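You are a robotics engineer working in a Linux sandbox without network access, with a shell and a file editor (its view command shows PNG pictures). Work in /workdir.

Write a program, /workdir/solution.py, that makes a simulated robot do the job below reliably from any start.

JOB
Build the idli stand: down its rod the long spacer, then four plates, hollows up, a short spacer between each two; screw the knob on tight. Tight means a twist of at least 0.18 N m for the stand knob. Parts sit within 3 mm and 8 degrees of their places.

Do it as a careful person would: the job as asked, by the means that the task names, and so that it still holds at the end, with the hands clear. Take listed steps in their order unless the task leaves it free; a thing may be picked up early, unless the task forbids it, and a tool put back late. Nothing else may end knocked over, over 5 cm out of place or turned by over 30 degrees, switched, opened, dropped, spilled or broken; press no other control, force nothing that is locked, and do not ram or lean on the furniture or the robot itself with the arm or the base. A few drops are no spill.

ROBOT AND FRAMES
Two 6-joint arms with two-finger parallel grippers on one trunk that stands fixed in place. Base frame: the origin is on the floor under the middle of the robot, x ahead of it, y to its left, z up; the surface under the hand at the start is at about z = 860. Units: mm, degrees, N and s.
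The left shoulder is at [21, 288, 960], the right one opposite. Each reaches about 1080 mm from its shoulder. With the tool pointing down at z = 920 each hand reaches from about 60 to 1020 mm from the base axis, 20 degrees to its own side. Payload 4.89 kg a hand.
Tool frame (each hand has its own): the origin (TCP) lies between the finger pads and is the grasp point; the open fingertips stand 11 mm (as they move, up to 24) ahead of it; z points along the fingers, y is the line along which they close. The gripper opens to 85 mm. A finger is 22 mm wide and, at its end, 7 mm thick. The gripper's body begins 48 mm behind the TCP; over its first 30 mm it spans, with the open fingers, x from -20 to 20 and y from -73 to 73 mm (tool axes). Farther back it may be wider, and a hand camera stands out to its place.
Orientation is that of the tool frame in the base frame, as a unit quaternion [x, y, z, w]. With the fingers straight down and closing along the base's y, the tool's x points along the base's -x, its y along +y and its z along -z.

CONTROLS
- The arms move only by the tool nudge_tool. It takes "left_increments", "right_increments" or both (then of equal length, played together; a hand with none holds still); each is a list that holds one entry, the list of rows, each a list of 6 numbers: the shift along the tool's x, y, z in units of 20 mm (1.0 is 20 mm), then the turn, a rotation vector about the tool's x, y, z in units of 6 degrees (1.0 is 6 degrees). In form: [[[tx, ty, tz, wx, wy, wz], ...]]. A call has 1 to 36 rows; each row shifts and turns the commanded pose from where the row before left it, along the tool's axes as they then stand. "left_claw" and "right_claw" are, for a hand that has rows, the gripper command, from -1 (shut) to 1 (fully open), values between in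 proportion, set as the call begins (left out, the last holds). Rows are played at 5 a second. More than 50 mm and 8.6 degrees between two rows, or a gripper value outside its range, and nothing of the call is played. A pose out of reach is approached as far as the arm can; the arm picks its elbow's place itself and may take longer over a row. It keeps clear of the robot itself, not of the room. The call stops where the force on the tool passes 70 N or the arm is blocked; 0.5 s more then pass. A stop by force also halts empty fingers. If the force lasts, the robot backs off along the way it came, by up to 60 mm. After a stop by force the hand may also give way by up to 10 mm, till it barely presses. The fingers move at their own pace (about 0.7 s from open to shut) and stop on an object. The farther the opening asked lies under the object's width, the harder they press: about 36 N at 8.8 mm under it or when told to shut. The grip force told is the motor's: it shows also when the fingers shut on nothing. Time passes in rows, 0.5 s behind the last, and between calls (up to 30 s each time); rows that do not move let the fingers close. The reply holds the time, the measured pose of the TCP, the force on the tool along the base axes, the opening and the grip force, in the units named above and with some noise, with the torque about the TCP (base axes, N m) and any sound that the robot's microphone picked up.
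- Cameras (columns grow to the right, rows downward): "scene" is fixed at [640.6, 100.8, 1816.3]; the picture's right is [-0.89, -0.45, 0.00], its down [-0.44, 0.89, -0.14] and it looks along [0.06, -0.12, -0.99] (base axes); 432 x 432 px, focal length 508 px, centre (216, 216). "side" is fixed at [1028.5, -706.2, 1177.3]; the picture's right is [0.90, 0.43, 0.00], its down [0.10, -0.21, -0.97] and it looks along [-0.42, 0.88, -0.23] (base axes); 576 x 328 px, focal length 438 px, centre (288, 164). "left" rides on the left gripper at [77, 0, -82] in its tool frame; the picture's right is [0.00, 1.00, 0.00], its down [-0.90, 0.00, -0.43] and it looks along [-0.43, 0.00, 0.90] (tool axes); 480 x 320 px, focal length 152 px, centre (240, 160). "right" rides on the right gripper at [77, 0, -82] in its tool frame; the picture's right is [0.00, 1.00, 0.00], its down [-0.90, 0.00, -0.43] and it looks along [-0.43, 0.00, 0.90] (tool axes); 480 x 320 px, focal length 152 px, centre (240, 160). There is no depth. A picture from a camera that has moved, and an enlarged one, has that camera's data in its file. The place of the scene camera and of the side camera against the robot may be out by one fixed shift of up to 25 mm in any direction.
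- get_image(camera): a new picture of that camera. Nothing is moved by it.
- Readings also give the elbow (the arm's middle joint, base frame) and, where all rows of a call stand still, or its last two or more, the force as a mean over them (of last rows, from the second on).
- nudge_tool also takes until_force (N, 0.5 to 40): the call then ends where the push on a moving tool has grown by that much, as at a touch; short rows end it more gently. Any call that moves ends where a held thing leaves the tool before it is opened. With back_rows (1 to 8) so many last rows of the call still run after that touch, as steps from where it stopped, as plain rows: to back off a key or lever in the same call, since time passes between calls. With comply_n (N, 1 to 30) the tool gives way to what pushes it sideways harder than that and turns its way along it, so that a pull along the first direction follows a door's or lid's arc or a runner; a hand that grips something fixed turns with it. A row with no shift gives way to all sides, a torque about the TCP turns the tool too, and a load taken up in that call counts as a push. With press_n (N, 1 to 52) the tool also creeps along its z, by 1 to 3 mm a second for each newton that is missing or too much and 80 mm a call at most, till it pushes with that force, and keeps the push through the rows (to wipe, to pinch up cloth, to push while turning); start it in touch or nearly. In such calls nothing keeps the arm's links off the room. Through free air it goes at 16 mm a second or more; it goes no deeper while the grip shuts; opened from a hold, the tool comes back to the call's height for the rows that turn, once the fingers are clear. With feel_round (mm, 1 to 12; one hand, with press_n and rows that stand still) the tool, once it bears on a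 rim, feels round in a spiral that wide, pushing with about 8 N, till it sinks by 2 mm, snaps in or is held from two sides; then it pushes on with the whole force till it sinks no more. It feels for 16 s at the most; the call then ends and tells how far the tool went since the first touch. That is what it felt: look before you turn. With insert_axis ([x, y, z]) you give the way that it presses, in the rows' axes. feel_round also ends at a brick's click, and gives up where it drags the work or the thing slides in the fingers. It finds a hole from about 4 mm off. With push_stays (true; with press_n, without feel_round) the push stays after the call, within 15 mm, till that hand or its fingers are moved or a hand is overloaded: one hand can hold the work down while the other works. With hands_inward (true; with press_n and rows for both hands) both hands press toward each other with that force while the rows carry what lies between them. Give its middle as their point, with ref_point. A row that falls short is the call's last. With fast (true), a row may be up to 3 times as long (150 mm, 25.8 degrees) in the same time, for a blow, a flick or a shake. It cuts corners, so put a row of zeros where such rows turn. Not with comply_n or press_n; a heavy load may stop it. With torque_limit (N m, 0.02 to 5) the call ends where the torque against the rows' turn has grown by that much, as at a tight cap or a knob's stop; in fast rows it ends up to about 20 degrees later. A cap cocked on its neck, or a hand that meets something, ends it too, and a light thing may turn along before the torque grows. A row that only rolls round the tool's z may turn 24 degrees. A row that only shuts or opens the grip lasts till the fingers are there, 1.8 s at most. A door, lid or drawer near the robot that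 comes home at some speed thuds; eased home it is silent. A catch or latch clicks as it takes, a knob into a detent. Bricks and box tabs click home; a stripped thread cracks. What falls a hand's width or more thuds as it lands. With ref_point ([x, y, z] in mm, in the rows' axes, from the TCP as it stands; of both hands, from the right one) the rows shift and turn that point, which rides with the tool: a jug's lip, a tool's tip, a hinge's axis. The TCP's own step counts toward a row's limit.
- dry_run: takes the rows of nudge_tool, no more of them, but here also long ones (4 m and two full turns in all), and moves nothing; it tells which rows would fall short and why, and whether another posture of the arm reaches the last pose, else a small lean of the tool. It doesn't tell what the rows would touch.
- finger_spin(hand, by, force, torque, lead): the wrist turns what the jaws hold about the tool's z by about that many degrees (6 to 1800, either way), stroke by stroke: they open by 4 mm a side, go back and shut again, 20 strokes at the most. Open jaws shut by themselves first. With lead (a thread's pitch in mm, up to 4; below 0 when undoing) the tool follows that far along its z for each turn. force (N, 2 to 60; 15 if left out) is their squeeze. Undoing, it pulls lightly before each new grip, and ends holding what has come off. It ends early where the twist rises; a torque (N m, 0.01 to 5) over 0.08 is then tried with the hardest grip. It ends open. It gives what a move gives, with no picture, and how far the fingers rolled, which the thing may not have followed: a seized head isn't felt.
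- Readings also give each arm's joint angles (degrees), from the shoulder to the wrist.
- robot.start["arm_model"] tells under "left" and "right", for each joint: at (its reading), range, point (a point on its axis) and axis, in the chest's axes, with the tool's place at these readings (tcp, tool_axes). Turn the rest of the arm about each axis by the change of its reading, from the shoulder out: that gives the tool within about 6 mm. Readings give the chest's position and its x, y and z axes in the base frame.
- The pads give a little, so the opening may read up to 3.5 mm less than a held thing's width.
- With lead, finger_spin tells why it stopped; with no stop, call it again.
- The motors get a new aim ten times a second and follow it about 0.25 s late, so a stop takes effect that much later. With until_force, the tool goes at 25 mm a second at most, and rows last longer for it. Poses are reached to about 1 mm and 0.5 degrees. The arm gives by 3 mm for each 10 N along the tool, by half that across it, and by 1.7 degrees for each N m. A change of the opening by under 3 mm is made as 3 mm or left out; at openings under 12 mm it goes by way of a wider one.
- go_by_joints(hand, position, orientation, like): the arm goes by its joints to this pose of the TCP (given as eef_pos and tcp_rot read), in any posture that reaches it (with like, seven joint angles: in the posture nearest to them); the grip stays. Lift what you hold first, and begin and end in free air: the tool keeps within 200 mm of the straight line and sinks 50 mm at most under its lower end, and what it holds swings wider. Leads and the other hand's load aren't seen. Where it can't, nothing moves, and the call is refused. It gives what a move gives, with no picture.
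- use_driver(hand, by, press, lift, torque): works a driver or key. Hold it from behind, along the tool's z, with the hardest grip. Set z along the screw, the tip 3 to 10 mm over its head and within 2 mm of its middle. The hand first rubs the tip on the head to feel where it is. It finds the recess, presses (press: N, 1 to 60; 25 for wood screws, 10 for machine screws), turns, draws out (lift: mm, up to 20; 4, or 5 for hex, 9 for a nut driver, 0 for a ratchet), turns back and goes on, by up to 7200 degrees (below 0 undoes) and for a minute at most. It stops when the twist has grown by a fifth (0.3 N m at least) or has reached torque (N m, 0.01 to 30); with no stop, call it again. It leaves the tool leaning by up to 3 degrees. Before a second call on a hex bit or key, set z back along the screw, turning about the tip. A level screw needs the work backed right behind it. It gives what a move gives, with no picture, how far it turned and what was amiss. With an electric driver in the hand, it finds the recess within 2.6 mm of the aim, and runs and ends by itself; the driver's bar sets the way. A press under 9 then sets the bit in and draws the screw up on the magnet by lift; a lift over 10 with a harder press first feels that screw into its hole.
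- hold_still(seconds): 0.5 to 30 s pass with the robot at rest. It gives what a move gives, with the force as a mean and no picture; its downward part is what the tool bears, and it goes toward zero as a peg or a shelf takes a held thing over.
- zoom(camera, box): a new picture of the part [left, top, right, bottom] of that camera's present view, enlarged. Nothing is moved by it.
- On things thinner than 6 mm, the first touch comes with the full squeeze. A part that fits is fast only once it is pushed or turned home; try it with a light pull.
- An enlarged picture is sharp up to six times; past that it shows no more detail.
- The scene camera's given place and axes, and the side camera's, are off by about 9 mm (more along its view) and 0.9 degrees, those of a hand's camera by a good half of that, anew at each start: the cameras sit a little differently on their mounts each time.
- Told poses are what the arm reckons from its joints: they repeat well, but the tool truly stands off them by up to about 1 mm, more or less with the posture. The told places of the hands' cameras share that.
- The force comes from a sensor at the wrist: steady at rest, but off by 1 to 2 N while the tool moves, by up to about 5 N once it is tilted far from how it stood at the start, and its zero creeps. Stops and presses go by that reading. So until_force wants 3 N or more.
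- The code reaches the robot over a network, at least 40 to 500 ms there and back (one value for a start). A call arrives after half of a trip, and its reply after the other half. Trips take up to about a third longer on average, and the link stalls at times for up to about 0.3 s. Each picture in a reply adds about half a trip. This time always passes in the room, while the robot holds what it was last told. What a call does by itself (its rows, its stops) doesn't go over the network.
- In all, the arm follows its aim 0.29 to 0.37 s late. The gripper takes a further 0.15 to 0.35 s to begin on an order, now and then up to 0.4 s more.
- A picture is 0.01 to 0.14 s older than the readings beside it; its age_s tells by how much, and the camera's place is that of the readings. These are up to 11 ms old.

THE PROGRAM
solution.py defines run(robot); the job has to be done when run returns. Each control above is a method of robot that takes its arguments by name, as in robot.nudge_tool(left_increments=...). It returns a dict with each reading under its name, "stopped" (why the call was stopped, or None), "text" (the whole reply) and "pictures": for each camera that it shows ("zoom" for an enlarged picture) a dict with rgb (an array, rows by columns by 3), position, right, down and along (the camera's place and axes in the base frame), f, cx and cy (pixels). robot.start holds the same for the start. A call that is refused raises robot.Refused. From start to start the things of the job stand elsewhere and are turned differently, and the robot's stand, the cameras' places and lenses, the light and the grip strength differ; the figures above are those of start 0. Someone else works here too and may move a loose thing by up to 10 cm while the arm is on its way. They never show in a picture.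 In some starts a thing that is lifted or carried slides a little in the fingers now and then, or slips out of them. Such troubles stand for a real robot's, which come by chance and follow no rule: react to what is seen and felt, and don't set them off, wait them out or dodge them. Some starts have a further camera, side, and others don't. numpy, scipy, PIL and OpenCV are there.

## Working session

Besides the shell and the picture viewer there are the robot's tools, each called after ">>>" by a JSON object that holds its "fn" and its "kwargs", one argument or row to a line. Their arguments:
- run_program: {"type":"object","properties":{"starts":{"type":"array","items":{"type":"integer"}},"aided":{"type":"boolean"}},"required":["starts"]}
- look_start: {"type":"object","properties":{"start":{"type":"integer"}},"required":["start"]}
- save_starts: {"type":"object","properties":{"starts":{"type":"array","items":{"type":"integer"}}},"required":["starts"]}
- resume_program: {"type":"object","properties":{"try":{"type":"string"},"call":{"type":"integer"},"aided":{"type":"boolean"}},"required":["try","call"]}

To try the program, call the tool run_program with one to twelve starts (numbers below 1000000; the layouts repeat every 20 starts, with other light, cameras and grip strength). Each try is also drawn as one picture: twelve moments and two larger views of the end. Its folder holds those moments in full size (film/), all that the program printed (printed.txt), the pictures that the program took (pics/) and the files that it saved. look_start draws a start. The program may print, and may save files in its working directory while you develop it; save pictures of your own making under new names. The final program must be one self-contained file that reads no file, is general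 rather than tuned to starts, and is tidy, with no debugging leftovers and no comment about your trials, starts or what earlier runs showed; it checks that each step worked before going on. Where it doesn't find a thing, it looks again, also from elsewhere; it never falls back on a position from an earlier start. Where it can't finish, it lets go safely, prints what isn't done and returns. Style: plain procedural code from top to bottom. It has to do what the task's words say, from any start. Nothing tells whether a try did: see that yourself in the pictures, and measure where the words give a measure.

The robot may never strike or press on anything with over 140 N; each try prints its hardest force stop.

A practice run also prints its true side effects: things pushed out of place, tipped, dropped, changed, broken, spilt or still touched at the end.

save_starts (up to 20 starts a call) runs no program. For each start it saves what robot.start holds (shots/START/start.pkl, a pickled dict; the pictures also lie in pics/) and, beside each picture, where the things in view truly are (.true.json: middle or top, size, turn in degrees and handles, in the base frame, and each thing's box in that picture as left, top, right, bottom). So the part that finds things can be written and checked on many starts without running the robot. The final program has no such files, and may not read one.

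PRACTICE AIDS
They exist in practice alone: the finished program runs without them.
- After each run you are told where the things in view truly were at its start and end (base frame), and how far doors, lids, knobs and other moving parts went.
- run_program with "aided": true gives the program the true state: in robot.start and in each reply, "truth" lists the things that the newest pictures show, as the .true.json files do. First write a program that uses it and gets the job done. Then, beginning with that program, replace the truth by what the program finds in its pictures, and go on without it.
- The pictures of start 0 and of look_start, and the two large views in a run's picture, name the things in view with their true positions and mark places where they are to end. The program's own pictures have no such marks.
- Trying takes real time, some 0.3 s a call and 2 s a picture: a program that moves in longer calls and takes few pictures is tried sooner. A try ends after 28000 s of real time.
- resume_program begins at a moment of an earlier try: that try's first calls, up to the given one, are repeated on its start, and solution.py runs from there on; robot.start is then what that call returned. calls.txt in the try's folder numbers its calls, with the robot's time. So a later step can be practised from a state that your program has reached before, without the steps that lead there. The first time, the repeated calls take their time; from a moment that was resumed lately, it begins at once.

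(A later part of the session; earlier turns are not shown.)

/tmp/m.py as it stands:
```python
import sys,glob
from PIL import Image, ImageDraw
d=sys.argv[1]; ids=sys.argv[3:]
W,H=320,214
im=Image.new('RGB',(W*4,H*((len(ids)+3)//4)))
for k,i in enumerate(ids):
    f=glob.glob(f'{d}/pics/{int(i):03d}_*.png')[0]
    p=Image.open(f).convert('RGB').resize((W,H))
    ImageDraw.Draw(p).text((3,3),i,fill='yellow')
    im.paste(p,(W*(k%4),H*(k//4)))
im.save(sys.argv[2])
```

View /workdir/v/m403.png

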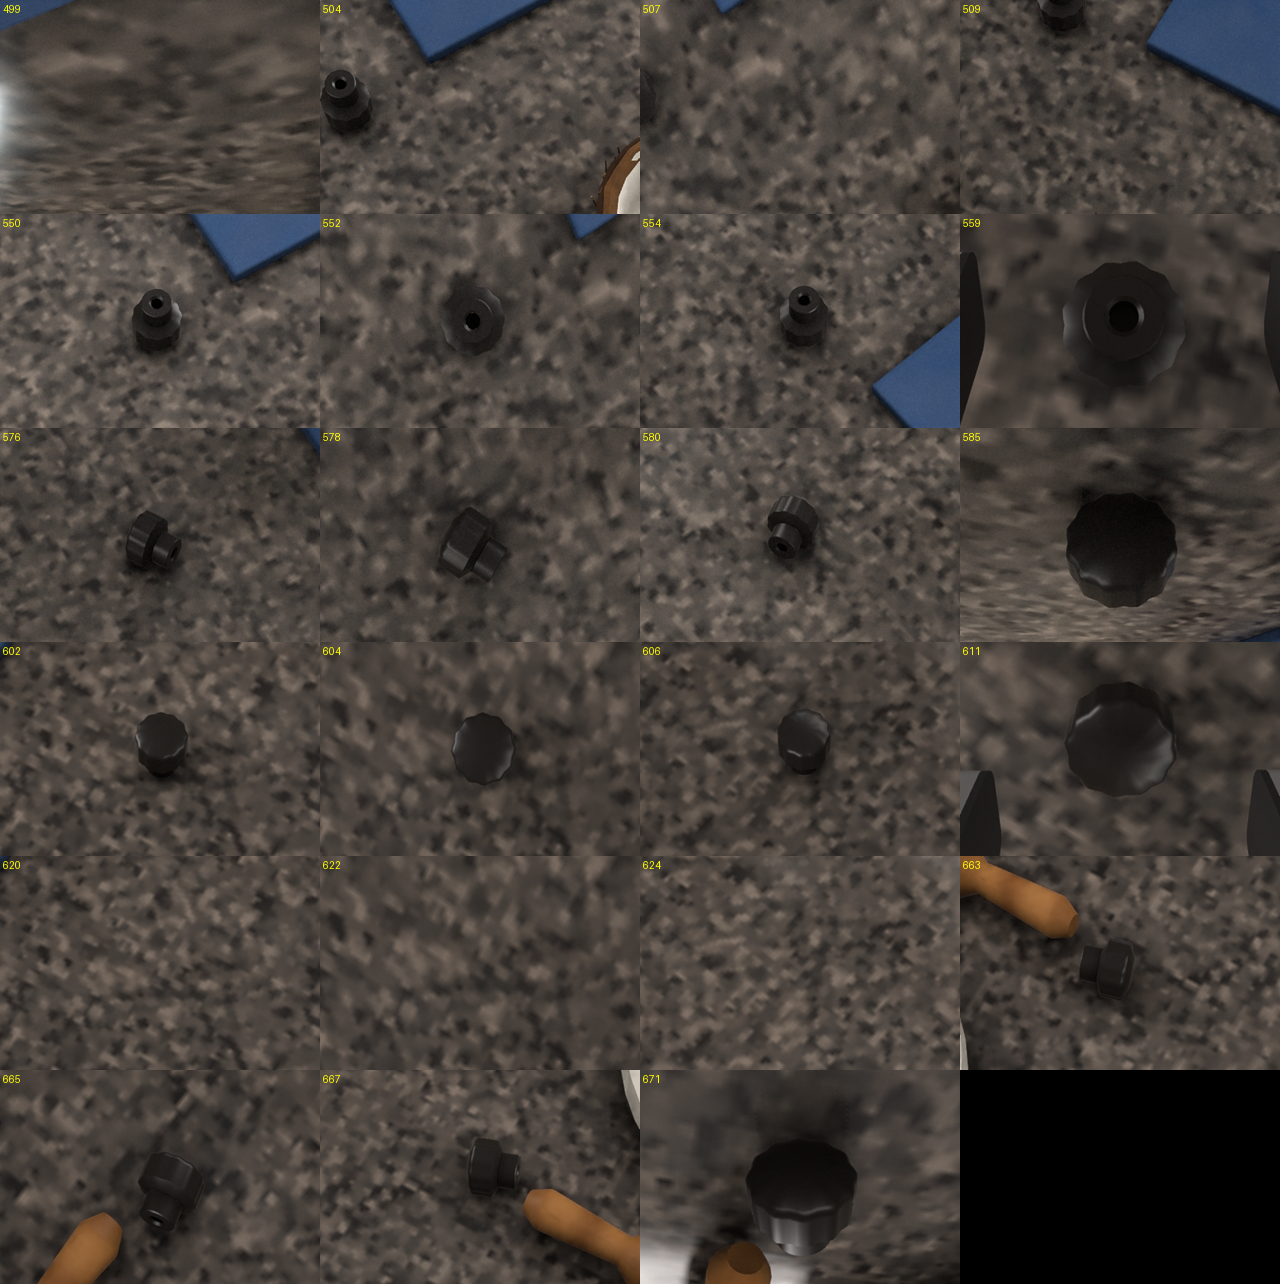

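>>> {"fn": "run_program", "kwargs": {
  "starts": [410,411,412,413,414,415,416,417,418,419]
}}

```text
start 410: the program ran to its end; ended at 1182 s after 560 calls; force stops 0; side effects: none; picture: runs/051_start410/film.png
truly, at the start (base frame, mm): long spacer middle [625.0, 60.0, 881.0], turned -90.0 degrees; idli plate middle [600.0, 325.0, 880.0], turned -90.0 degrees; short spacer middle [565.0, 0.0, 875.0], turned -90.0 degrees; idli plate middle [750.0, 325.0, 880.0], turned -65.0 degrees; short spacer middle [565.0, -60.0, 875.0], turned -90.0 degrees; idli plate middle [750.0, 150.0, 880.0], turned -40.0 degrees; short spacer middle [546.0, 72.0, 875.0], turned -67.0 degrees; idli plate middle [750.0, -25.0, 880.0], turned -15.0 degrees; stand knob middle [510.0, -2.0, 874.0], turned 44.0 degrees; idli stand foot middle [600.0, 150.0, 944.0], turned -90.0 degrees; blue parts board middle [675.0, 150.0, 864.0], turned -90.0 degrees; coconut half middle [590.0, -290.0, 885.0], turned -90.0 degrees; rolling pin middle [700.0, 485.0, 879.0], turned -90.0 degrees; peanut meal bowl middle [550.0, -390.0, 879.0], turned -90.0 degrees; coconut scraper crank middle [810.0, -227.0, 970.0], turned to 0.0 degrees (shut 0.0, open 360.0)
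truly, at the end (base frame, mm): long spacer middle [597.0, 151.0, 893.0], turned 12.0 degrees; idli plate middle [597.0, 151.0, 940.0], turned -71.0 degrees; short spacer middle [597.0, 151.0, 959.0], turned -174.0 degrees; idli plate middle [598.0, 151.0, 970.0], turned -60.0 degrees; short spacer middle [597.0, 151.0, 989.0], turned -82.0 degrees; idli plate middle [597.0, 151.0, 910.0], turned -84.0 degrees; short spacer middle [597.0, 151.0, 929.0], turned -55.0 degrees; idli plate middle [597.0, 151.0, 1000.0], turned 26.0 degrees; stand knob middle [597.0, 151.0, 1026.0], turned 38.0 degrees; peanut meal bowl middle [550.0, -390.0, 879.0], turned -90.0 degrees; spice box lid middle [650.0, -580.0, 932.0], turned -90.0 degrees; coconut half middle [590.0, -290.0, 885.0], turned -90.0 degrees; round spice box middle [650.0, -580.0, 888.0], turned -90.0 degrees; rolling pin middle [700.0, 485.0, 879.0], turned -90.0 degrees; round rolling board middle [635.0, 650.0, 877.0], turned -90.0 degrees
truly, parts that move: coconut scraper crank turns from 0 (shut) to 360 (open) degrees: 0 at the start, 0 to 0 on the way, 0 at the end; lime press lever turns from 0 (shut) to 100 (open) degrees: 100 at the start, 100 to 100 on the way, 100 at the end; coffee mill crank turns from 0 (shut) to 360 (open) degrees: 0 at the start, 0 to 0 on the way, 0 at the end; puri press lid turns from 0 (shut) to 100 (open) degrees: 100 at the start, 100 to 100 on the way, 100 at the end
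The stand is built; its knob took a twist of 0.32 N m.

start 411: the program ran to its end; ended at 1226 s after 494 calls; force stops 0; side effects: none; picture: runs/051_start411/film.png
truly, at the start (base frame, mm): long spacer middle [775.0, 10.0, 881.0], turned -90.0 degrees; idli plate middle [750.0, 275.0, 880.0], turned -90.0 degrees; short spacer middle [715.0, -50.0, 875.0], turned -90.0 degrees; idli plate middle [900.0, 275.0, 880.0], turned -65.0 degrees; short spacer middle [715.0, -110.0, 875.0], turned -90.0 degrees; idli plate middle [900.0, 100.0, 880.0], turned -40.0 degrees; short spacer middle [733.0, -4.0, 875.0], turned 104.0 degrees; idli plate middle [900.0, -75.0, 880.0], turned -15.0 degrees; stand knob middle [767.0, -155.0, 882.0], turned 76.0 degrees; coconut half middle [740.0, -340.0, 885.0], turned -90.0 degrees; peanut meal bowl middle [700.0, -440.0, 879.0], turned -90.0 degrees; coconut scraper crank middle [960.0, -277.0, 970.0], turned to 0.0 degrees (shut 0.0, open 360.0); idli stand foot middle [750.0, 100.0, 944.0], turned -90.0 degrees
truly, at the end (base frame, mm): long spacer middle [751.0, 100.0, 893.0], turned -86.0 degrees; idli plate middle [751.0, 101.0, 940.0], turned -100.0 degrees; short spacer middle [751.0, 101.0, 959.0], turned -115.0 degrees; idli plate middle [751.0, 101.0, 970.0], turned -111.0 degrees; short spacer middle [751.0, 101.0, 989.0], turned -90.0 degrees; idli plate middle [751.0, 101.0, 910.0], turned -77.0 degrees; short spacer middle [751.0, 101.0, 929.0], turned 108.0 degrees; idli plate middle [751.0, 101.0, 1000.0], turned -18.0 degrees; stand knob middle [751.0, 100.0, 1026.0], turned 69.0 degrees; peanut meal bowl middle [700.0, -440.0, 879.0], turned -90.0 degrees
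truly, parts that move: coconut scraper crank turns from 0 (shut) to 360 (open) degrees: 0 at the start, 0 to 0 on the way, 0 at the end; lime press lever turns from 0 (shut) to 100 (open) degrees: 100 at the start, 100 to 100 on the way, 100 at the end; coffee mill crank turns from 0 (shut) to 360 (open) degrees: 0 at the start, 0 to 0 on the way, 0 at the end
The stand is built; its knob took a twist of 0.31 N m.

start 412: the program ran to its end; ended at 1597 s after 761 calls; force stops 0; side effects: none; picture: runs/051_start412/film.png
truly, at the start (base frame, mm): long spacer middle [675.0, -90.0, 881.0], turned -90.0 degrees; idli plate middle [650.0, 175.0, 880.0], turned -90.0 degrees; short spacer middle [615.0, -150.0, 875.0], turned -90.0 degrees; idli plate middle [800.0, 175.0, 880.0], turned -65.0 degrees; short spacer middle [615.0, -210.0, 875.0], turned -90.0 degrees; idli plate middle [800.0, 0.0, 880.0], turned -40.0 degrees; short spacer middle [615.0, -90.0, 875.0], turned -90.0 degrees; idli plate middle [800.0, -175.0, 880.0], turned -15.0 degrees; stand knob middle [581.0, -310.0, 874.0], turned 57.0 degrees; coconut half middle [640.0, -440.0, 885.0], turned -90.0 degrees; peanut meal bowl middle [600.0, -540.0, 879.0], turned -90.0 degrees; coconut scraper crank middle [860.0, -377.0, 970.0], turned to 0.0 degrees (shut 0.0, open 360.0); spice box lid middle [700.0, -730.0, 932.0], turned -90.0 degrees; idli stand foot middle [650.0, 0.0, 944.0], turned -90.0 degrees
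truly, at the end (base frame, mm): long spacer middle [649.0, 2.0, 893.0], turned -116.0 degrees; idli plate middle [649.0, 2.0, 940.0], turned -84.0 degrees; short spacer middle [649.0, 2.0, 959.0], turned -47.0 degrees; idli plate middle [649.0, 2.0, 970.0], turned -92.0 degrees; short spacer middle [650.0, 2.0, 989.0], turned -66.0 degrees; idli plate middle [649.0, 2.0, 910.0], turned -16.0 degrees; short spacer middle [650.0, 2.0, 929.0], turned -95.0 degrees; idli plate middle [650.0, 2.0, 1000.0], turned 11.0 degrees; stand knob middle [650.0, 2.0, 1026.0], turned -115.0 degrees; peanut meal bowl middle [600.0, -540.0, 879.0], turned -90.0 degrees; coconut half middle [640.0, -440.0, 885.0], turned -90.0 degrees; round rolling board middle [685.0, 500.0, 877.0], turned -90.0 degrees
truly, parts that move: coconut scraper crank turns from 0 (shut) to 360 (open) degrees: 0 at the start, 0 to 0 on the way, 0 at the end; fourth top prep drawer slides from 0 (shut) to 290 (open) mm: 0 at the start, 0 to 0 on the way, 0 at the end; lime press lever turns from 0 (shut) to 100 (open) degrees: 100 at the start, 100 to 100 on the way, 100 at the end; coffee mill crank turns from 0 (shut) to 360 (open) degrees: 0 at the start, 0 to 0 on the way, 0 at the end; fifth top prep drawer slides from 0 (shut) to 290 (open) mm: 0 at the start, 0 to 0 on the way, 0 at the end
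The stand is built; its knob took a twist of 0.30 N m.

start 413: the program ran to its end; ended at 1012 s after 419 calls; force stops 0; side effects: none; picture: runs/051_start413/film.png
truly, at the start (base frame, mm): long spacer middle [625.0, -90.0, 881.0], turned -90.0 degrees; idli plate middle [600.0, 175.0, 880.0], turned -90.0 degrees; short spacer middle [565.0, -150.0, 875.0], turned -90.0 degrees; idli plate middle [750.0, 175.0, 880.0], turned -65.0 degrees; short spacer middle [553.0, -203.0, 875.0], turned 101.0 degrees; idli plate middle [750.0, 0.0, 880.0], turned -40.0 degrees; short spacer middle [553.0, -77.0, 875.0], turned -56.0 degrees; idli plate middle [750.0, -175.0, 880.0], turned -15.0 degrees; stand knob middle [619.0, -238.0, 882.0], turned -151.0 degrees; coconut half middle [590.0, -440.0, 885.0], turned -90.0 degrees; peanut meal bowl middle [550.0, -540.0, 879.0], turned -90.0 degrees; coconut scraper crank middle [810.0, -377.0, 970.0], turned to 0.0 degrees (shut 0.0, open 360.0); idli stand foot middle [600.0, 0.0, 944.0], turned -90.0 degrees; blue parts board middle [675.0, 0.0, 864.0], turned -90.0 degrees; rolling pin middle [700.0, 335.0, 879.0], turned -90.0 degrees; spice box lid middle [650.0, -730.0, 932.0], turned -90.0 degrees
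truly, at the end (base frame, mm): long spacer middle [601.0, 0.0, 893.0], turned -69.0 degrees; idli plate middle [601.0, 0.0, 940.0], turned -97.0 degrees; short spacer middle [601.0, 0.0, 959.0], turned -101.0 degrees; idli plate middle [601.0, 0.0, 1000.0], turned -100.0 degrees; short spacer middle [601.0, 0.0, 989.0], turned 107.0 degrees; idli plate middle [600.0, 0.0, 910.0], turned -11.0 degrees; short spacer middle [601.0, 0.0, 929.0], turned -55.0 degrees; idli plate middle [601.0, 0.0, 970.0], turned 7.0 degrees; stand knob middle [601.0, 0.0, 1026.0], turned 111.0 degrees; coconut half middle [590.0, -440.0, 885.0], turned -90.0 degrees; peanut meal bowl middle [550.0, -540.0, 879.0], turned -90.0 degrees; round rolling board middle [635.0, 500.0, 877.0], turned -90.0 degrees; oil bowl middle [550.0, 675.0, 880.0], turned -90.0 degrees
truly, parts that move: coconut scraper crank turns from 0 (shut) to 360 (open) degrees: 0 at the start, 0 to 0 on the way, 0 at the end; coffee mill crank turns from 0 (shut) to 360 (open) degrees: 0 at the start, 0 to 0 on the way, 0 at the end; lime press lever turns from 0 (shut) to 100 (open) degrees: 100 at the start, 100 to 100 on the way, 100 at the end; puri press lid turns from 0 (shut) to 100 (open) degrees: 100 at the start, 100 to 100 on the way, 100 at the end
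The stand is built; its knob took a twist of 0.33 N m.

start 414: the program ran to its end; ended at 1124 s after 475 calls; force stops 0; side effects: none; picture: runs/051_start414/film.png
truly, at the start (base frame, mm): long spacer middle [721.0, 71.0, 881.0], turned -171.0 degrees; idli plate middle [700.0, 325.0, 880.0], turned -90.0 degrees; short spacer middle [665.0, 0.0, 875.0], turned -90.0 degrees; idli plate middle [860.0, 356.0, 880.0], turned 10.0 degrees; short spacer middle [665.0, -60.0, 875.0], turned -90.0 degrees; idli plate middle [850.0, 150.0, 880.0], turned -40.0 degrees; short spacer middle [665.0, 60.0, 875.0], turned -90.0 degrees; idli plate middle [850.0, -25.0, 880.0], turned -15.0 degrees; stand knob middle [635.0, -131.0, 874.0], turned -177.0 degrees; idli stand foot middle [700.0, 150.0, 944.0], turned -90.0 degrees; coconut half middle [690.0, -290.0, 885.0], turned -90.0 degrees; peanut meal bowl middle [650.0, -390.0, 879.0], turned -90.0 degrees; blue parts board middle [775.0, 150.0, 864.0], turned -90.0 degrees; rolling pin middle [800.0, 485.0, 879.0], turned -90.0 degrees
truly, at the end (base frame, mm): long spacer middle [701.0, 151.0, 893.0], turned 174.0 degrees; idli plate middle [701.0, 151.0, 940.0], turned -94.0 degrees; short spacer middle [701.0, 151.0, 959.0], turned -107.0 degrees; idli plate middle [701.0, 151.0, 1000.0], turned -35.0 degrees; short spacer middle [701.0, 151.0, 989.0], turned -83.0 degrees; idli plate middle [701.0, 151.0, 910.0], turned -58.0 degrees; short spacer middle [701.0, 151.0, 929.0], turned -88.0 degrees; idli plate middle [701.0, 151.0, 970.0], turned 12.0 degrees; stand knob middle [701.0, 151.0, 1026.0], turned 160.0 degrees; peanut meal bowl middle [650.0, -390.0, 879.0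], turned -90.0 degrees
truly, parts that move: coconut scraper crank turns from 0 (shut) to 360 (open) degrees: 0 at the start, 0 to 0 on the way, 0 at the end; lime press lever turns from 0 (shut) to 100 (open) degrees: 100 at the start, 100 to 100 on the way, 100 at the end; coffee mill crank turns from 0 (shut) to 360 (open) degrees: 0 at the start, 0 to 0 on the way, 0 at the end; puri press lid turns from 0 (shut) to 100 (open) degrees: 100 at the start, 100 to 100 on the way, 100 at the end
The stand is built; its knob took a twist of 0.30 N m.

start 415: the program ran to its end; ended at 1098 s after 535 calls; force stops 0; side effects: none; picture: runs/051_start415/film.png
truly, at the start (base frame, mm): long spacer middle [605.0, -72.0, 881.0], turned 11.0 degrees; idli plate middle [600.0, 175.0, 880.0], turned -90.0 degrees; short spacer middle [565.0, -150.0, 875.0], turned -90.0 degrees; idli plate middle [750.0, 175.0, 880.0], turned -65.0 degrees; short spacer middle [565.0, -210.0, 875.0], turned -90.0 degrees; idli plate middle [750.0, 0.0, 880.0], turned -40.0 degrees; short spacer middle [565.0, -90.0, 875.0], turned -90.0 degrees; idli plate middle [750.0, -175.0, 880.0], turned -15.0 degrees; stand knob middle [474.0, -255.0, 874.0], turned -30.0 degrees; coconut half middle [590.0, -440.0, 885.0], turned -90.0 degrees; idli stand foot middle [600.0, 0.0, 944.0], turned -90.0 degrees; peanut meal bowl middle [550.0, -540.0, 879.0], turned -90.0 degrees; blue parts board middle [675.0, 0.0, 864.0], turned -90.0 degrees; rolling pin middle [700.0, 335.0, 879.0], turned -90.0 degrees; coconut scraper crank middle [810.0, -377.0, 970.0], turned to 0.0 degrees (shut 0.0, open 360.0); spice box lid middle [650.0, -730.0, 932.0], turned -90.0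 degrees
truly, at the end (base frame, mm): long spacer middle [602.0, -3.0, 893.0], turned -9.0 degrees; idli plate middle [602.0, -3.0, 940.0], turned -142.0 degrees; short spacer middle [602.0, -3.0, 959.0], turned -158.0 degrees; idli plate middle [602.0, -3.0, 1000.0], turned -144.0 degrees; short spacer middle [602.0, -3.0, 989.0], turned -58.0 degrees; idli plate middle [602.0, -3.0, 910.0], turned -66.0 degrees; short spacer middle [602.0, -3.0, 929.0], turned -147.0 degrees; idli plate middle [602.0, -3.0, 970.0], turned -38.0 degrees; stand knob middle [602.0, -3.0, 1026.0], turned -14.0 degrees; coconut half middle [590.0, -440.0, 885.0], turned -90.0 degrees; peanut meal bowl middle [550.0, -540.0, 879.0], turned -90.0 degrees; round rolling board middle [635.0, 500.0, 877.0], turned -90.0 degrees; oil bowl middle [550.0, 675.0, 880.0], turned -90.0 degrees
truly, parts that move: coconut scraper crank turns from 0 (shut) to 360 (open) degrees: 0 at the start, 0 to 0 on the way, 0 at the end; coffee mill crank turns from 0 (shut) to 360 (open) degrees: 0 at the start, 0 to 0 on the way, 0 at the end; lime press lever turns from 0 (shut) to 100 (open) degrees: 100 at the start, 100 to 100 on the way, 100 at the end; puri press lid turns from 0 (shut) to 100 (open) degrees: 100 at the start, 100 to 100 on the way, 100 at the end
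The stand is built; its knob took a twist of 0.30 N m.

start 416: the program ran to its end; ended at 1036 s after 461 calls; force stops 0; side effects: none; picture: runs/051_start416/film.png
truly, at the start (base frame, mm): long spacer middle [613.0, 42.0, 881.0], turned 0.0 degrees; idli plate middle [600.0, 325.0, 880.0], turned -90.0 degrees; short spacer middle [578.0, 11.0, 875.0], turned 66.0 degrees; idli plate middle [750.0, 325.0, 880.0], turned -65.0 degrees; short spacer middle [565.0, -60.0, 875.0], turned -90.0 degrees; idli plate middle [750.0, 150.0, 880.0], turned -40.0 degrees; short spacer middle [565.0, 60.0, 875.0], turned -90.0 degrees; idli plate middle [750.0, -25.0, 880.0], turned -15.0 degrees; stand knob middle [542.0, -174.0, 874.0], turned -38.0 degrees; coconut half middle [590.0, -290.0, 885.0], turned -90.0 degrees; peanut meal bowl middle [550.0, -390.0, 879.0], turned -90.0 degrees; coconut scraper crank middle [810.0, -227.0, 970.0], turned to 0.0 degrees (shut 0.0, open 360.0); idli stand foot middle [600.0, 150.0, 944.0], turned -90.0 degrees; rolling pin middle [700.0, 485.0, 879.0], turned -90.0 degrees; blue parts board middle [675.0, 150.0, 864.0], turned -90.0 degrees; lime press lever middle [1005.0, 330.0, 1167.0], turned to 100.0 degrees (shut 0.0, open 100.0)
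truly, at the end (base frame, mm): long spacer middle [601.0, 149.0, 893.0], turned 93.0 degrees; idli plate middle [601.0, 149.0, 940.0], turned -103.0 degrees; short spacer middle [601.0, 149.0, 959.0], turned 79.0 degrees; idli plate middle [601.0, 149.0, 1000.0], turned -106.0 degrees; short spacer middle [601.0, 149.0, 989.0], turned -87.0 degrees; idli plate middle [601.0, 149.0, 910.0], turned -54.0 degrees; short spacer middle [600.0, 149.0, 929.0], turned 95.0 degrees; idli plate middle [601.0, 149.0, 970.0], turned 16.0 degrees; stand knob middle [600.0, 149.0, 1026.0], turned 1.0 degrees; peanut meal bowl middle [550.0, -390.0, 879.0], turned -90.0 degrees; spice box lid middle [650.0, -580.0, 932.0], turned -90.0 degrees; coconut half middle [590.0, -290.0, 885.0], turned -90.0 degrees; round spice box middle [650.0, -580.0, 888.0], turned -90.0 degrees; rolling pin middle [700.0, 485.0, 879.0], turned -90.0 degrees; round rolling board middle [635.0, 650.0, 877.0], turned -90.0 degrees
truly, parts that move: coconut scraper crank turns from 0 (shut) to 360 (open) degrees: 0 at the start, 0 to 0 on the way, 0 at the end; lime press lever turns from 0 (shut) to 100 (open) degrees: 100 at the start, 100 to 100 on the way, 100 at the end; fourth top prep drawer slides from 0 (shut) to 290 (open) mm: 0 at the start, 0 to 0 on the way, 0 at the end; coffee mill crank turns from 0 (shut) to 360 (open) degrees: 0 at the start, 0 to 0 on the way, 0 at the end; fifth top prep drawer slides from 0 (shut) to 290 (open) mm: 0 at the start, 0 to 0 on the way, 0 at the end
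The stand is built; its knob took a twist of 0.31 N m.

start 417: the program ran to its end; ended at 1298 s after 595 calls; force stops 0; side effects: none; picture: runs/051_start417/film.png
truly, at the start (base frame, mm): long spacer middle [676.0, -5.0, 881.0], turned 144.0 degrees; idli plate middle [650.0, 275.0, 880.0], turned -90.0 degrees; short spacer middle [623.0, -58.0, 875.0], turned 5.0 degrees; idli plate middle [803.0, 331.0, 880.0], turned -93.0 degrees; short spacer middle [615.0, -110.0, 875.0], turned -90.0 degrees; idli plate middle [800.0, 100.0, 880.0], turned -40.0 degrees; short spacer middle [615.0, 10.0, 875.0], turned -90.0 degrees; idli plate middle [800.0, -75.0, 880.0], turned -15.0 degrees; stand knob middle [682.0, -215.0, 874.0], turned -60.0 degrees; coconut half middle [640.0, -340.0, 885.0], turned -90.0 degrees; idli stand foot middle [650.0, 100.0, 944.0], turned -90.0 degrees; peanut meal bowl middle [600.0, -440.0, 879.0], turned -90.0 degrees; coconut scraper crank middle [860.0, -277.0, 970.0], turned to 0.0 degrees (shut 0.0, open 360.0); blue parts board middle [725.0, 100.0, 864.0], turned -90.0 degrees
truly, at the end (base frame, mm): long spacer middle [651.0, 100.0, 893.0], turned -137.0 degrees; idli plate middle [651.0, 101.0, 940.0], turned -138.0 degrees; short spacer middle [651.0, 100.0, 959.0], turned -17.0 degrees; idli plate middle [651.0, 101.0, 1000.0], turned -139.0 degrees; short spacer middle [651.0, 100.0, 989.0], turned -93.0 degrees; idli plate middle [651.0, 101.0, 910.0], turned -79.0 degrees; short spacer middle [651.0, 100.0, 929.0], turned -90.0 degrees; idli plate middle [651.0, 100.0, 970.0], turned 16.0 degrees; stand knob middle [651.0, 100.0, 1026.0], turned 178.0 degrees; peanut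 meal bowl middle [600.0, -440.0, 879.0], turned -90.0 degrees; coconut half middle [640.0, -340.0, 885.0], turned -90.0 degrees; spice box lid middle [700.0, -630.0, 932.0], turned -90.0 degrees
truly, parts that move: coconut scraper crank turns from 0 (shut) to 360 (open) degrees: 0 at the start, 0 to 0 on the way, 0 at the end; third top prep drawer slides from 0 (shut) to 290 (open) mm: 0 at the start, 0 to 0 on the way, 0 at the end; fourth top prep drawer slides from 0 (shut) to 290 (open) mm: 0 at the start, 0 to 0 on the way, 0 at the end; lime press lever turns from 0 (shut) to 100 (open) degrees: 100 at the start, 100 to 100 on the way, 100 at the end; coffee mill crank turns from 0 (shut) to 360 (open) degrees: 0 at the start, 0 to 0 on the way, 0 at the end; puri press lid turns from 0 (shut) to 100 (open) degrees: 100 at the start, 100 to 100 on the way, 100 at the end; fifth top prep drawer slides from 0 (shut) to 290 (open) mm: 0 at the start, 0 to 0 on the way, 0 at the end
The stand is built; its knob took a twist of 0.32 N m.

start 418: the program ran to its end; ended at 1343 s after 517 calls; force stops 0; side effects: none; picture: runs/051_start418/film.png
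truly, at the start (base frame, mm): long spacer middle [775.0, 110.0, 881.0], turned -90.0 degrees; idli plate middle [750.0, 375.0, 880.0], turned -90.0 degrees; short spacer middle [724.0, 37.0, 875.0], turned -46.0 degrees; idli plate middle [900.0, 375.0, 880.0], turned -65.0 degrees; short spacer middle [715.0, -10.0, 875.0], turned -90.0 degrees; idli plate middle [900.0, 200.0, 880.0], turned -40.0 degrees; short spacer middle [725.0, 98.0, 875.0], turned -87.0 degrees; idli plate middle [900.0, 25.0, 880.0], turned -15.0 degrees; stand knob middle [767.0, -36.0, 882.0], turned 37.0 degrees; idli stand foot middle [750.0, 200.0, 944.0], turned -90.0 degrees; coconut half middle [740.0, -240.0, 885.0], turned -90.0 degrees; peanut meal bowl middle [700.0, -340.0, 879.0], turned -90.0 degrees; blue parts board middle [825.0, 200.0, 864.0], turned -90.0 degrees; rolling pin middle [850.0, 535.0, 879.0], turned -90.0 degrees
truly, at the end (base frame, mm): long spacer middle [748.0, 201.0, 893.0], turned -101.0 degrees; idli plate middle [749.0, 201.0, 940.0], turned -85.0 degrees; short spacer middle [749.0, 201.0, 959.0], turned -68.0 degrees; idli plate middle [749.0, 201.0, 970.0], turned -107.0 degrees; short spacer middle [749.0, 201.0, 989.0], turned -86.0 degrees; idli plate middle [749.0, 201.0, 910.0], turned -20.0 degrees; short spacer middle [749.0, 201.0, 929.0], turned -79.0 degrees; idli plate middle [749.0, 201.0, 1000.0], turned 3.0 degrees; stand knob middle [749.0, 201.0, 1026.0], turned 22.0 degrees
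truly, parts that move: coconut scraper crank turns from 0 (shut) to 360 (open) degrees: 0 at the start, 0 to 0 on the way, 0 at the end; lime press lever turns from 0 (shut) to 100 (open) degrees: 100 at the start, 100 to 100 on the way, 100 at the end; coffee mill crank turns from 0 (shut) to 360 (open) degrees: 0 at the start, 0 to 0 on the way, 0 at the end; puri press lid turns from 0 (shut) to 100 (open) degrees: 100 at the start, 100 to 100 on the way, 100 at the end
The stand is built; its knob took a twist of 0.32 N m.

start 419: the program ran to its end; ended at 771 s after 386 calls; force stops 0; side effects: none; picture: runs/051_start419/film.png
truly, at the start (base frame, mm): long spacer middle [725.0, -90.0, 881.0], turned -90.0 degrees; idli plate middle [700.0, 175.0, 880.0], turned -90.0 degrees; short spacer middle [664.0, -140.0, 875.0], turned 98.0 degrees; idli plate middle [850.0, 175.0, 880.0], turned -65.0 degrees; short spacer middle [683.0, -196.0, 875.0], turned 164.0 degrees; idli plate middle [850.0, 0.0, 880.0], turned -40.0 degrees; short spacer middle [665.0, -90.0, 875.0], turned -90.0 degrees; idli plate middle [850.0, -175.0, 880.0], turned -15.0 degrees; stand knob middle [612.0, -40.0, 874.0], turned 130.0 degrees; coconut half middle [690.0, -440.0, 885.0], turned -90.0 degrees; peanut meal bowl middle [650.0, -540.0, 879.0], turned -90.0 degrees; coconut scraper crank middle [910.0, -377.0, 970.0], turned to 0.0 degrees (shut 0.0, open 360.0); spice box lid middle [750.0, -730.0, 932.0], turned -90.0 degrees; round spice box middle [750.0, -730.0, 888.0], turned -90.0 degrees; idli stand foot middle [700.0, 0.0, 944.0], turned -90.0 degrees
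truly, at the end (base frame, mm): long spacer middle [700.0, 0.0, 893.0], turned -39.0 degrees; idli plate middle [700.0, 0.0, 940.0], turned -114.0 degrees; short spacer middle [700.0, 0.0, 959.0], turned 125.0 degrees; idli plate middle [607.0, 77.0, 891.0], turned -60.0 degrees; short spacer middle [683.0, -196.0, 875.0], turned 164.0 degrees; idli plate middle [700.0, -1.0, 910.0], turned -8.0 degrees; short spacer middle [700.0, 0.0, 929.0], turned -100.0 degrees; idli plate middle [850.0, -175.0, 880.0], turned -15.0 degrees; stand knob middle [612.0, -40.0, 874.0], turned 130.0 degrees; peanut meal bowl middle [650.0, -540.0, 879.0], turned -90.0 degrees; coconut half middle [690.0, -440.0, 885.0], turned -90.0 degrees
truly, parts that move: coconut scraper crank turns from 0 (shut) to 360 (open) degrees: 0 at the start, 0 to 0 on the way, 0 at the end; third top prep drawer slides from 0 (shut) to 290 (open) mm: 0 at the start, 0 to 0 on the way, 0 at the end; second top prep drawer slides from 0 (shut) to 290 (open) mm: 0 at the start, 0 to 0 on the way, 0 at the end; lime press lever turns from 0 (shut) to 100 (open) degrees: 100 at the start, 100 to 100 on the way, 100 at the end; coffee mill crank turns from 0 (shut) to 360 (open) degrees: 0 at the start, 0 to 0 on the way, 0 at the end; puri press lid turns from 0 (shut) to 100 (open) degrees: 100 at the start, 100 to 100 on the way, 100 at the end
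Not finished: the plate lies where no hand can take it. Still to be put on: plate, short spacer, plate, knob.
```

View /workdir/runs/051_start419/film.png

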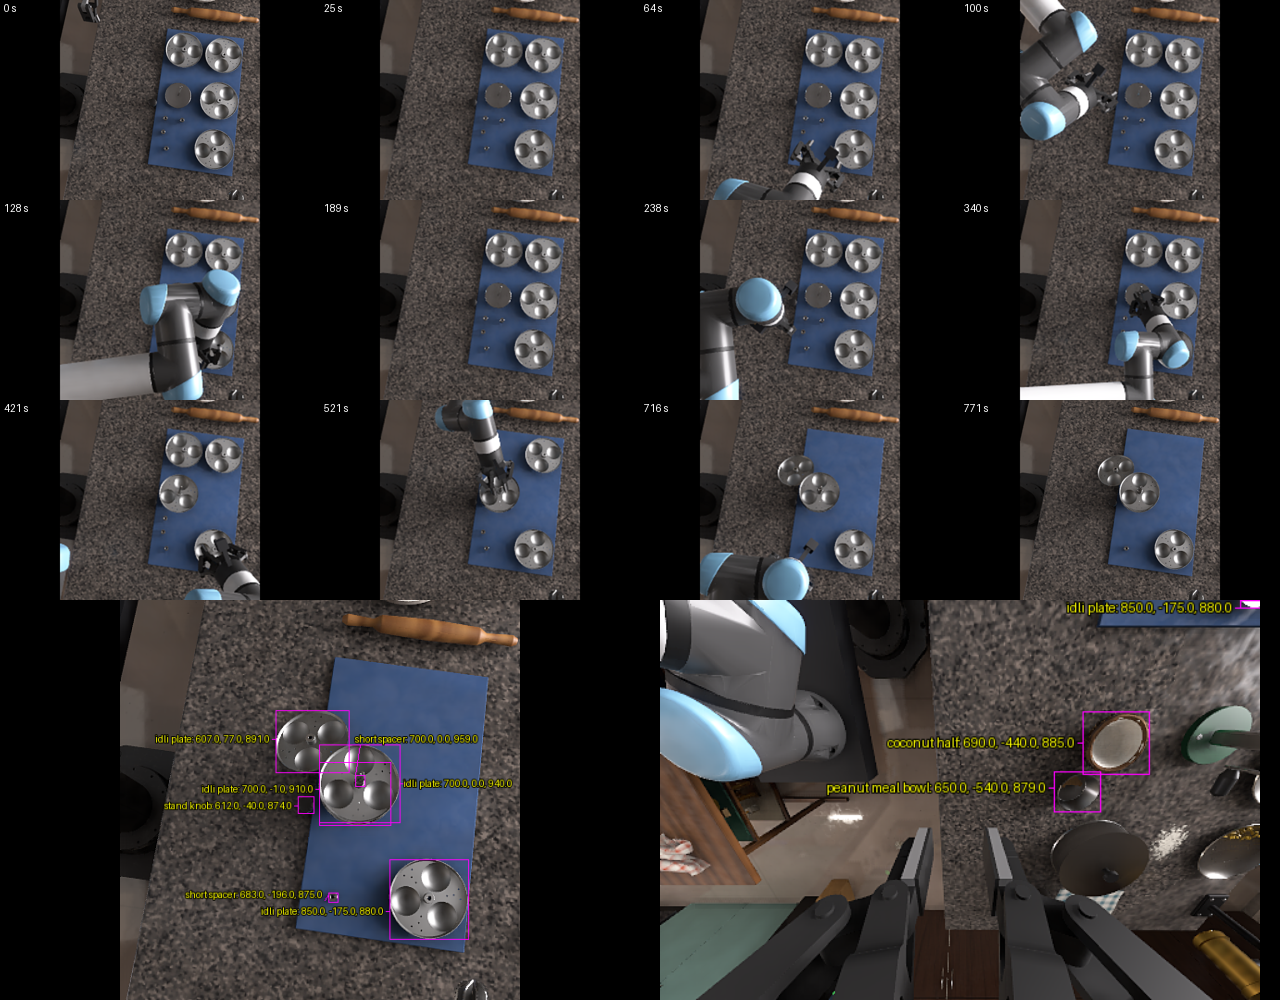

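```bash
cd /workdir; awk '$2>600' runs/051_start419/calls.txt | awk '{printf "%s:%s:%s ", $1,$2,substr($4,1,4)}'; echo; ls runs/051_start419/pics | grep png | sort -n | tail -20 | tr '\n' ' '; cat resume_hook.txt; cat dev.py; cat build.sh
```

```text
287:604.3:nudg 288:604.4:zoom 289:606.8:nudg 290:607.9:nudg 291:609.9:nudg 292:612.4:nudg 293:614.7:nudg 294:617.6:nudg 295:621.1:nudg 296:621.2:zoom 297:623.1:nudg 298:623.2:zoom 299:623.4:zoom 300:623.5:zoom 301:626.1:nudg 302:628.6:nudg 303:631.7:nudg 304:635.2:nudg 305:638.1:nudg 306:638.2:zoom 307:640.7:nudg 308:640.8:zoom 309:643.5:nudg 310:643.6:zoom 311:645.7:nudg 312:645.7:zoom 313:647.7:nudg 314:647.7:zoom 315:650.5:nudg 316:650.5:zoom 317:661.0:nudg 318:662.9:nudg 319:662.9:get_ 320:665.3:nudg 321:665.3:get_ 322:667.7:nudg 323:667.7:get_ 324:669.9:nudg 325:669.9:get_ 326:671.6:nudg 327:671.7:get_ 328:673.4:nudg 329:673.5:get_ 330:675.6:nudg 331:675.7:get_ 332:677.8:nudg 333:679.7:nudg 334:679.8:get_ 335:682.1:nudg 336:682.1:get_ 337:684.5:nudg 338:684.5:get_ 339:686.7:nudg 340:686.7:get_ 341:688.5:nudg 342:688.5:get_ 343:690.3:nudg 344:690.3:get_ 345:692.5:nudg 346:692.5:get_ 347:696.8:nudg 348:696.9:zoom 349:698.9:nudg 350:698.9:zoom 351:701.6:nudg 352:701.7:zoom 353:703.5:nudg 354:703.6:zoom 355:706.1:nudg 356:706.2:zoom 357:708.1:nudg 358:708.2:zoom 359:714.1:nudg 360:714.2:zoom 361:716.2:nudg 362:716.3:zoom 363:719.1:nudg 364:719.2:zoom 365:722.9:nudg 366:723.0:zoom 367:724.9:nudg 368:725.0:zoom 369:728.3:nudg 370:735.2:nudg 371:739.1:nudg 372:739.2:zoom 373:741.9:nudg 374:741.9:zoom 375:747.9:nudg 376:747.9:zoom 377:749.8:nudg 378:749.9:zoom 379:755.7:nudg 380:757.8:nudg 381:757.9:zoom 382:760.4:nudg 383:760.5:zoom 384:763.2:nudg 385:763.3:zoom 386:770.7:nudg 
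391_right.png 393_right.png 395_zoom.png 397_zoom.png 399_zoom.png 401_zoom.png 403_zoom.png 405_zoom.png 407_zoom.png 410_zoom.png 412_zoom.png 414_zoom.png 416_zoom.png 420_zoom.png 422_zoom.png 424_zoom.png 426_zoom.png 430_zoom.png 432_zoom.png 434_zoom.png _MODEL= {'left': {'point': [[60.0, 420.0, 0.0]]}, 'right': {'point': [[60.0, -420.0, 0.0]]}}

_make_arm,_put_on,_run2=make_arm,put_on,run
def make_arm(robot,name):
    arm=_make_arm(robot,name); y=arm.axes[:,1]
    h=np.degrees(np.arctan2(y[1],y[0]))+90; h=arm.side*((arm.side*h+10)%360-10)
    arm.pose[3:]=h,np.degrees(np.arctan2(arm.axes[:,2]@direction(h),-arm.axes[2,2])); return arm
def put_on(job,kind):
    if len(job.done)>=_SKIP: _put_on(job,kind)
def run(robot):
    r=robot.hold_still(seconds=0.5); st=dict(r); st['arm_model']=_MODEL; st['chest position']=[0,0,960.]
    st['pictures']={n:robot.get_image(camera=n)['pictures'][n] for n in ('left','right')}
    R=_Robot(robot); R.start=st; _G.log=open('log.txt','w'); _run(R); print('cpu %.0f'%_time.process_time())



# ======================= development logging (not part of the final program)
import time as _time, pickle as _pickle
np.set_printoptions(precision=1,suppress=True,linewidth=220)
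_G=SimpleNamespace(truth=[],clock=0,depth=0,calls=0,log=None,job=None)
_NAME={'knob':'stand knob','long spacer':'long spacer','short spacer':'short spacer','plate':'idli plate','hub':'idli plate','upturned plate':'idli plate','rod':'idli stand foot'}
def _say(*a):
    print('%4d %5.0f'%(_G.calls,_G.clock),'  '*_G.depth+' '.join(str(x) for x in a),file=_G.log,flush=True)
def _fmt(x):
    if isinstance(x,SimpleNamespace):
        if hasattr(x,'side'): return x.name
        if hasattr(x,'fit'):
            s='%s@%s lean%.1f fit%.2f'%(x.kind,x.middle,lean_of(x),x.fit)
            T=[t for t in _G.truth if t['name']==_NAME[x.kind]]
            if T:
                off=np.array([0,0,77.2 if x.kind=='rod' else 0])
                t=min(T,key=lambda t:np.linalg.norm(t['centre']+off-x.middle)); s+=' (err%s T%s)'%(x.middle-t['centre']-off,t['tilt'])
            return s
        if hasattr(x,'gap'): return '<%s %s way%s w%.0f g%.0f sc%.0f>'%(x.arm.name,x.pose,x.way,x.width,x.gap,x.score)
        return ''
    if isinstance(x,(tuple,list)): return '('+','.join(_fmt(v) for v in x)+')' if len(x)<8 else '[..]'
    if isinstance(x,dict): return 'pic'
    if isinstance(x,np.ndarray) and x.size>12: return '[..]'
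    if isinstance(x,(float,np.floating)): return '%.2f'%x
    return str(x)[:60] if isinstance(x,str) else str(x)
def _wrap(name,enter=False,extra=None):
    f=globals()[name]
    def g(*a,**k):
        if enter: _say('>',name,*[_fmt(v) for v in a]); _G.depth+=1
        t=_time.process_time()
        try: r=f(*a,**k)
        finally:
            if enter: _G.depth-=1
        dt=_time.process_time()-t
        _say('<' if enter else '-',name,*([] if enter else [_fmt(v) for v in a[1:2]]),'=',_fmt(r),extra(*a) if extra else '','%.0fs'%dt if dt>2 else '')
        return r
    globals()[name]=g
def _state(arm,*a): return 'at%s F%s Tz%.2f op%s G%s'%(measured(arm)[0],reading(arm,'force'),reading(arm,'wrist_torque')[2],reading(arm,'opening'),reading(arm,'finger_force'))
for _n in ('take_stock','pick_up','reach_round','set_down','shift_part','thread','screw_on','track_down','inspect','inspect_dish','is_seated','in_hand'): _wrap(_n,True)
for _n in ('fit_near','next_part','fit_loose','plan_threading','plan_screwing','plan_shift','enlist'): _wrap(_n)
for _n in ('feel','twist','regrip','lower_on_rod','tighten'): _wrap(_n,extra=_state)
_wrap('calibrate',extra=lambda job,arm,p:'%s %.2f'%(np.round(arm.lens,2).tolist(),arm.counter))
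_wrap('trace_board',extra=lambda job,p:(job.board.middle,job.board.half) if hasattr(job,'board') else '')
_wrap('trace_front',extra=lambda job,p:job.front)
_wrap('map_clutter',extra=lambda job,p:len(job.clutter))
class _Robot:
    def __init__(s,r): s.r=r; s.start=r.start; s.Refused=r.Refused
    def __getattr__(s,n):
        def f(**k):
            r=getattr(s.r,n)(**k); _G.calls+=1; _G.clock=r.get('clock',_G.clock)
            if r.get('pictures'): _G.truth=r.get('truth',[])
            st=r.get('stopped')
            if st and 'as much as was asked' not in st and 'torque grew' not in st: _say('!! STOP',st[:150])
            for l in r['text'].split('\n'):
                if 'so far' not in l and not l.startswith(('clock','left_','right_','chest','stopped','right joints','left joints')) and n=='nudge_tool' and l.strip(): _say('| ',l[:200])
            return r
        return f
_run=run
def run(robot):
    _G.log=open('log.txt','w'); _run(_Robot(robot)); print('cpu %.0f'%_time.process_time())
_wrap('plan_turning'); _wrap('turn_over',True); _wrap('inspect_plate',True)
cat src/head.txt src/[a-z]_*.py > final.py; cat final.py dev.py > solution.py; python3 -m pyflakes final.py 2>/dev/null; python3 -c "exec(open('solution.py').read())"; wc -l final.py
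```

```bash
cd /workdir; ls runs/051_start419/pics | grep png | sort -n | awk -F_ '$1>320' | tr '\n' ' '
```

```text
323_zoom.png 325_zoom.png 327_zoom.png 332_zoom.png 341_zoom.png 343_zoom.png 344_zoom.png 345_zoom.png 351_zoom.png 353_zoom.png 355_zoom.png 358_zoom.png 360_zoom.png 362_zoom.png 365_left.png 367_left.png 369_left.png 371_left.png 373_left.png 375_left.png 377_left.png 381_right.png 383_right.png 385_right.png 387_right.png 389_right.png 391_right.png 393_right.png 395_zoom.png 397_zoom.png 399_zoom.png 401_zoom.png 403_zoom.png 405_zoom.png 407_zoom.png 410_zoom.png 412_zoom.png 414_zoom.png 416_zoom.png 420_zoom.png 422_zoom.png 424_zoom.png 426_zoom.png 430_zoom.png 432_zoom.png 434_zoom.png 
```

```bash
cd /workdir; python3 /tmp/m.py runs/051_start419 v/m419.png 332 341 343 344 345 351 353 355 358 360 362 395 397 399 401 403 405 407 410 412 414 416 420 422 
```

```text
(no output)
```

View /workdir/v/m419.png

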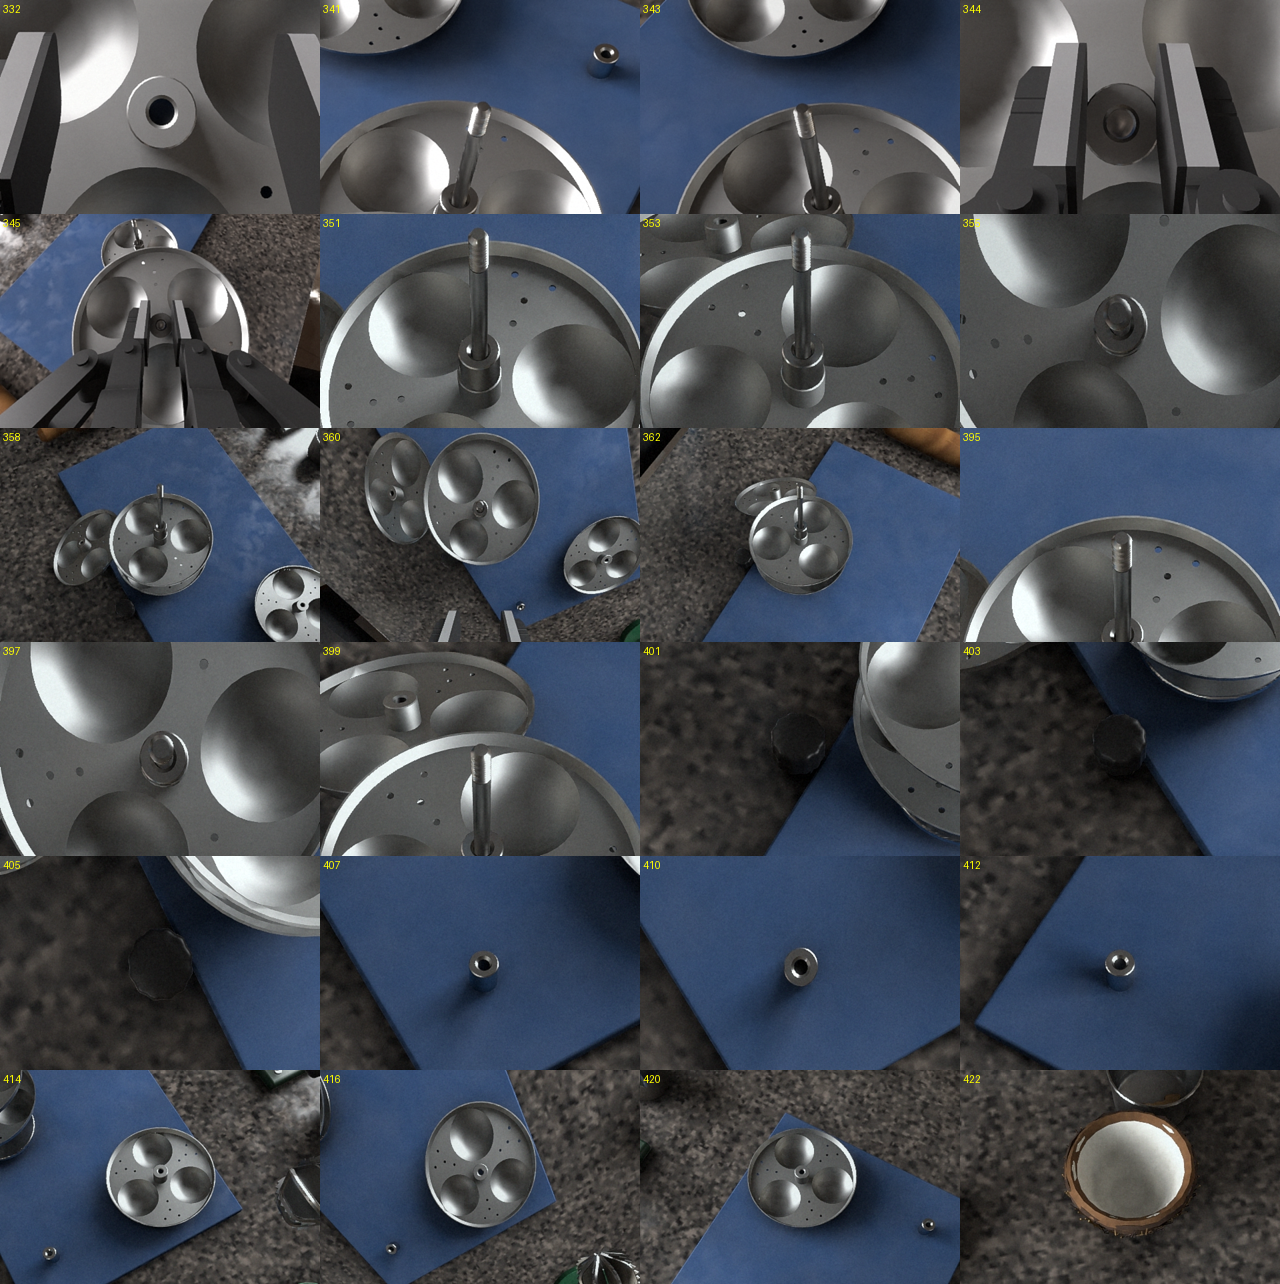

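```bash
cd /workdir; cat t_drop5.py | head -60; echo ----; cat t_plan.py | head -50; sh build.sh; (echo "_SKIP=5"; cat resume_hook.txt) >> solution.py; tail -16 solution.py | head -5
```

```text
exec(open('ld.py').read())
C=pickle.load(open('data/drops.pkl','rb')); src=open('src/c_fit.py').read()
rng=np.random.default_rng(0); offs=rng.uniform(-2.5,2.5,(6,3))
for steps in ('(1.2, 0.6, 0.3, 0.15)','(2.4, 1.2, 0.6, 0.3, 0.15)'):
    exec(src.replace('(1.2, 0.6, 0.3, 0.15)',steps)); print(steps)
    for P,c,T in C:
        z=864 if c[2]<980 else 970
        print('  ',T,np.round([fit_loose(P,'plate',np.r_[c[:2],z]+o+lattice((15,15,5),5.)).fit for o in offs],2))
----
from ld import *
import copy
J=pickle.load(open('data/jobs.pkl','rb'))
def fresh(s):
    job=copy.deepcopy(J[s]); job.doubt=0; job.span=540; job.chance=np.random.default_rng(0)
    for p in job.parts: p.axis=UP
    return job
def G(g): return None if g is None else '%s %s gap%.0f sc%.1f'%(g.arm.name,np.round(g.pose),g.gap,g.score)
if __name__=='__main__':
  for s in J:
    job=fresh(s); t=time.time(); out=[]
    for kind in ORDER:
        part=min([p for p in job.parts if p.kind==kind],key=lambda p:apart(p.middle,job.rod))
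        plan=plan_screwing(job,part) if kind=='knob' else plan_threading(job,part)
        out.append('%s:%s'%(kind[:5],'NONE' if plan is None else '%s%d/%d(%d)'%(plan[0].arm.name[0],plan[0].pose[3],plan[0].gap-plan[0].width,plan[0].score)))
        job.parts=[p for p in job.parts if p is not part]; job.done.append(kind)
    print(s,' '.join(out),'%.0fs'%(time.time()-t))
1383 final.py
_wrap('plan_turning'); _wrap('turn_over',True); _wrap('inspect_plate',True)
_SKIP=5
_MODEL= {'left': {'point': [[60.0, 420.0, 0.0]]}, 'right': {'point': [[60.0, -420.0, 0.0]]}}

_make_arm,_put_on,_run2=make_arm,put_on,run
```

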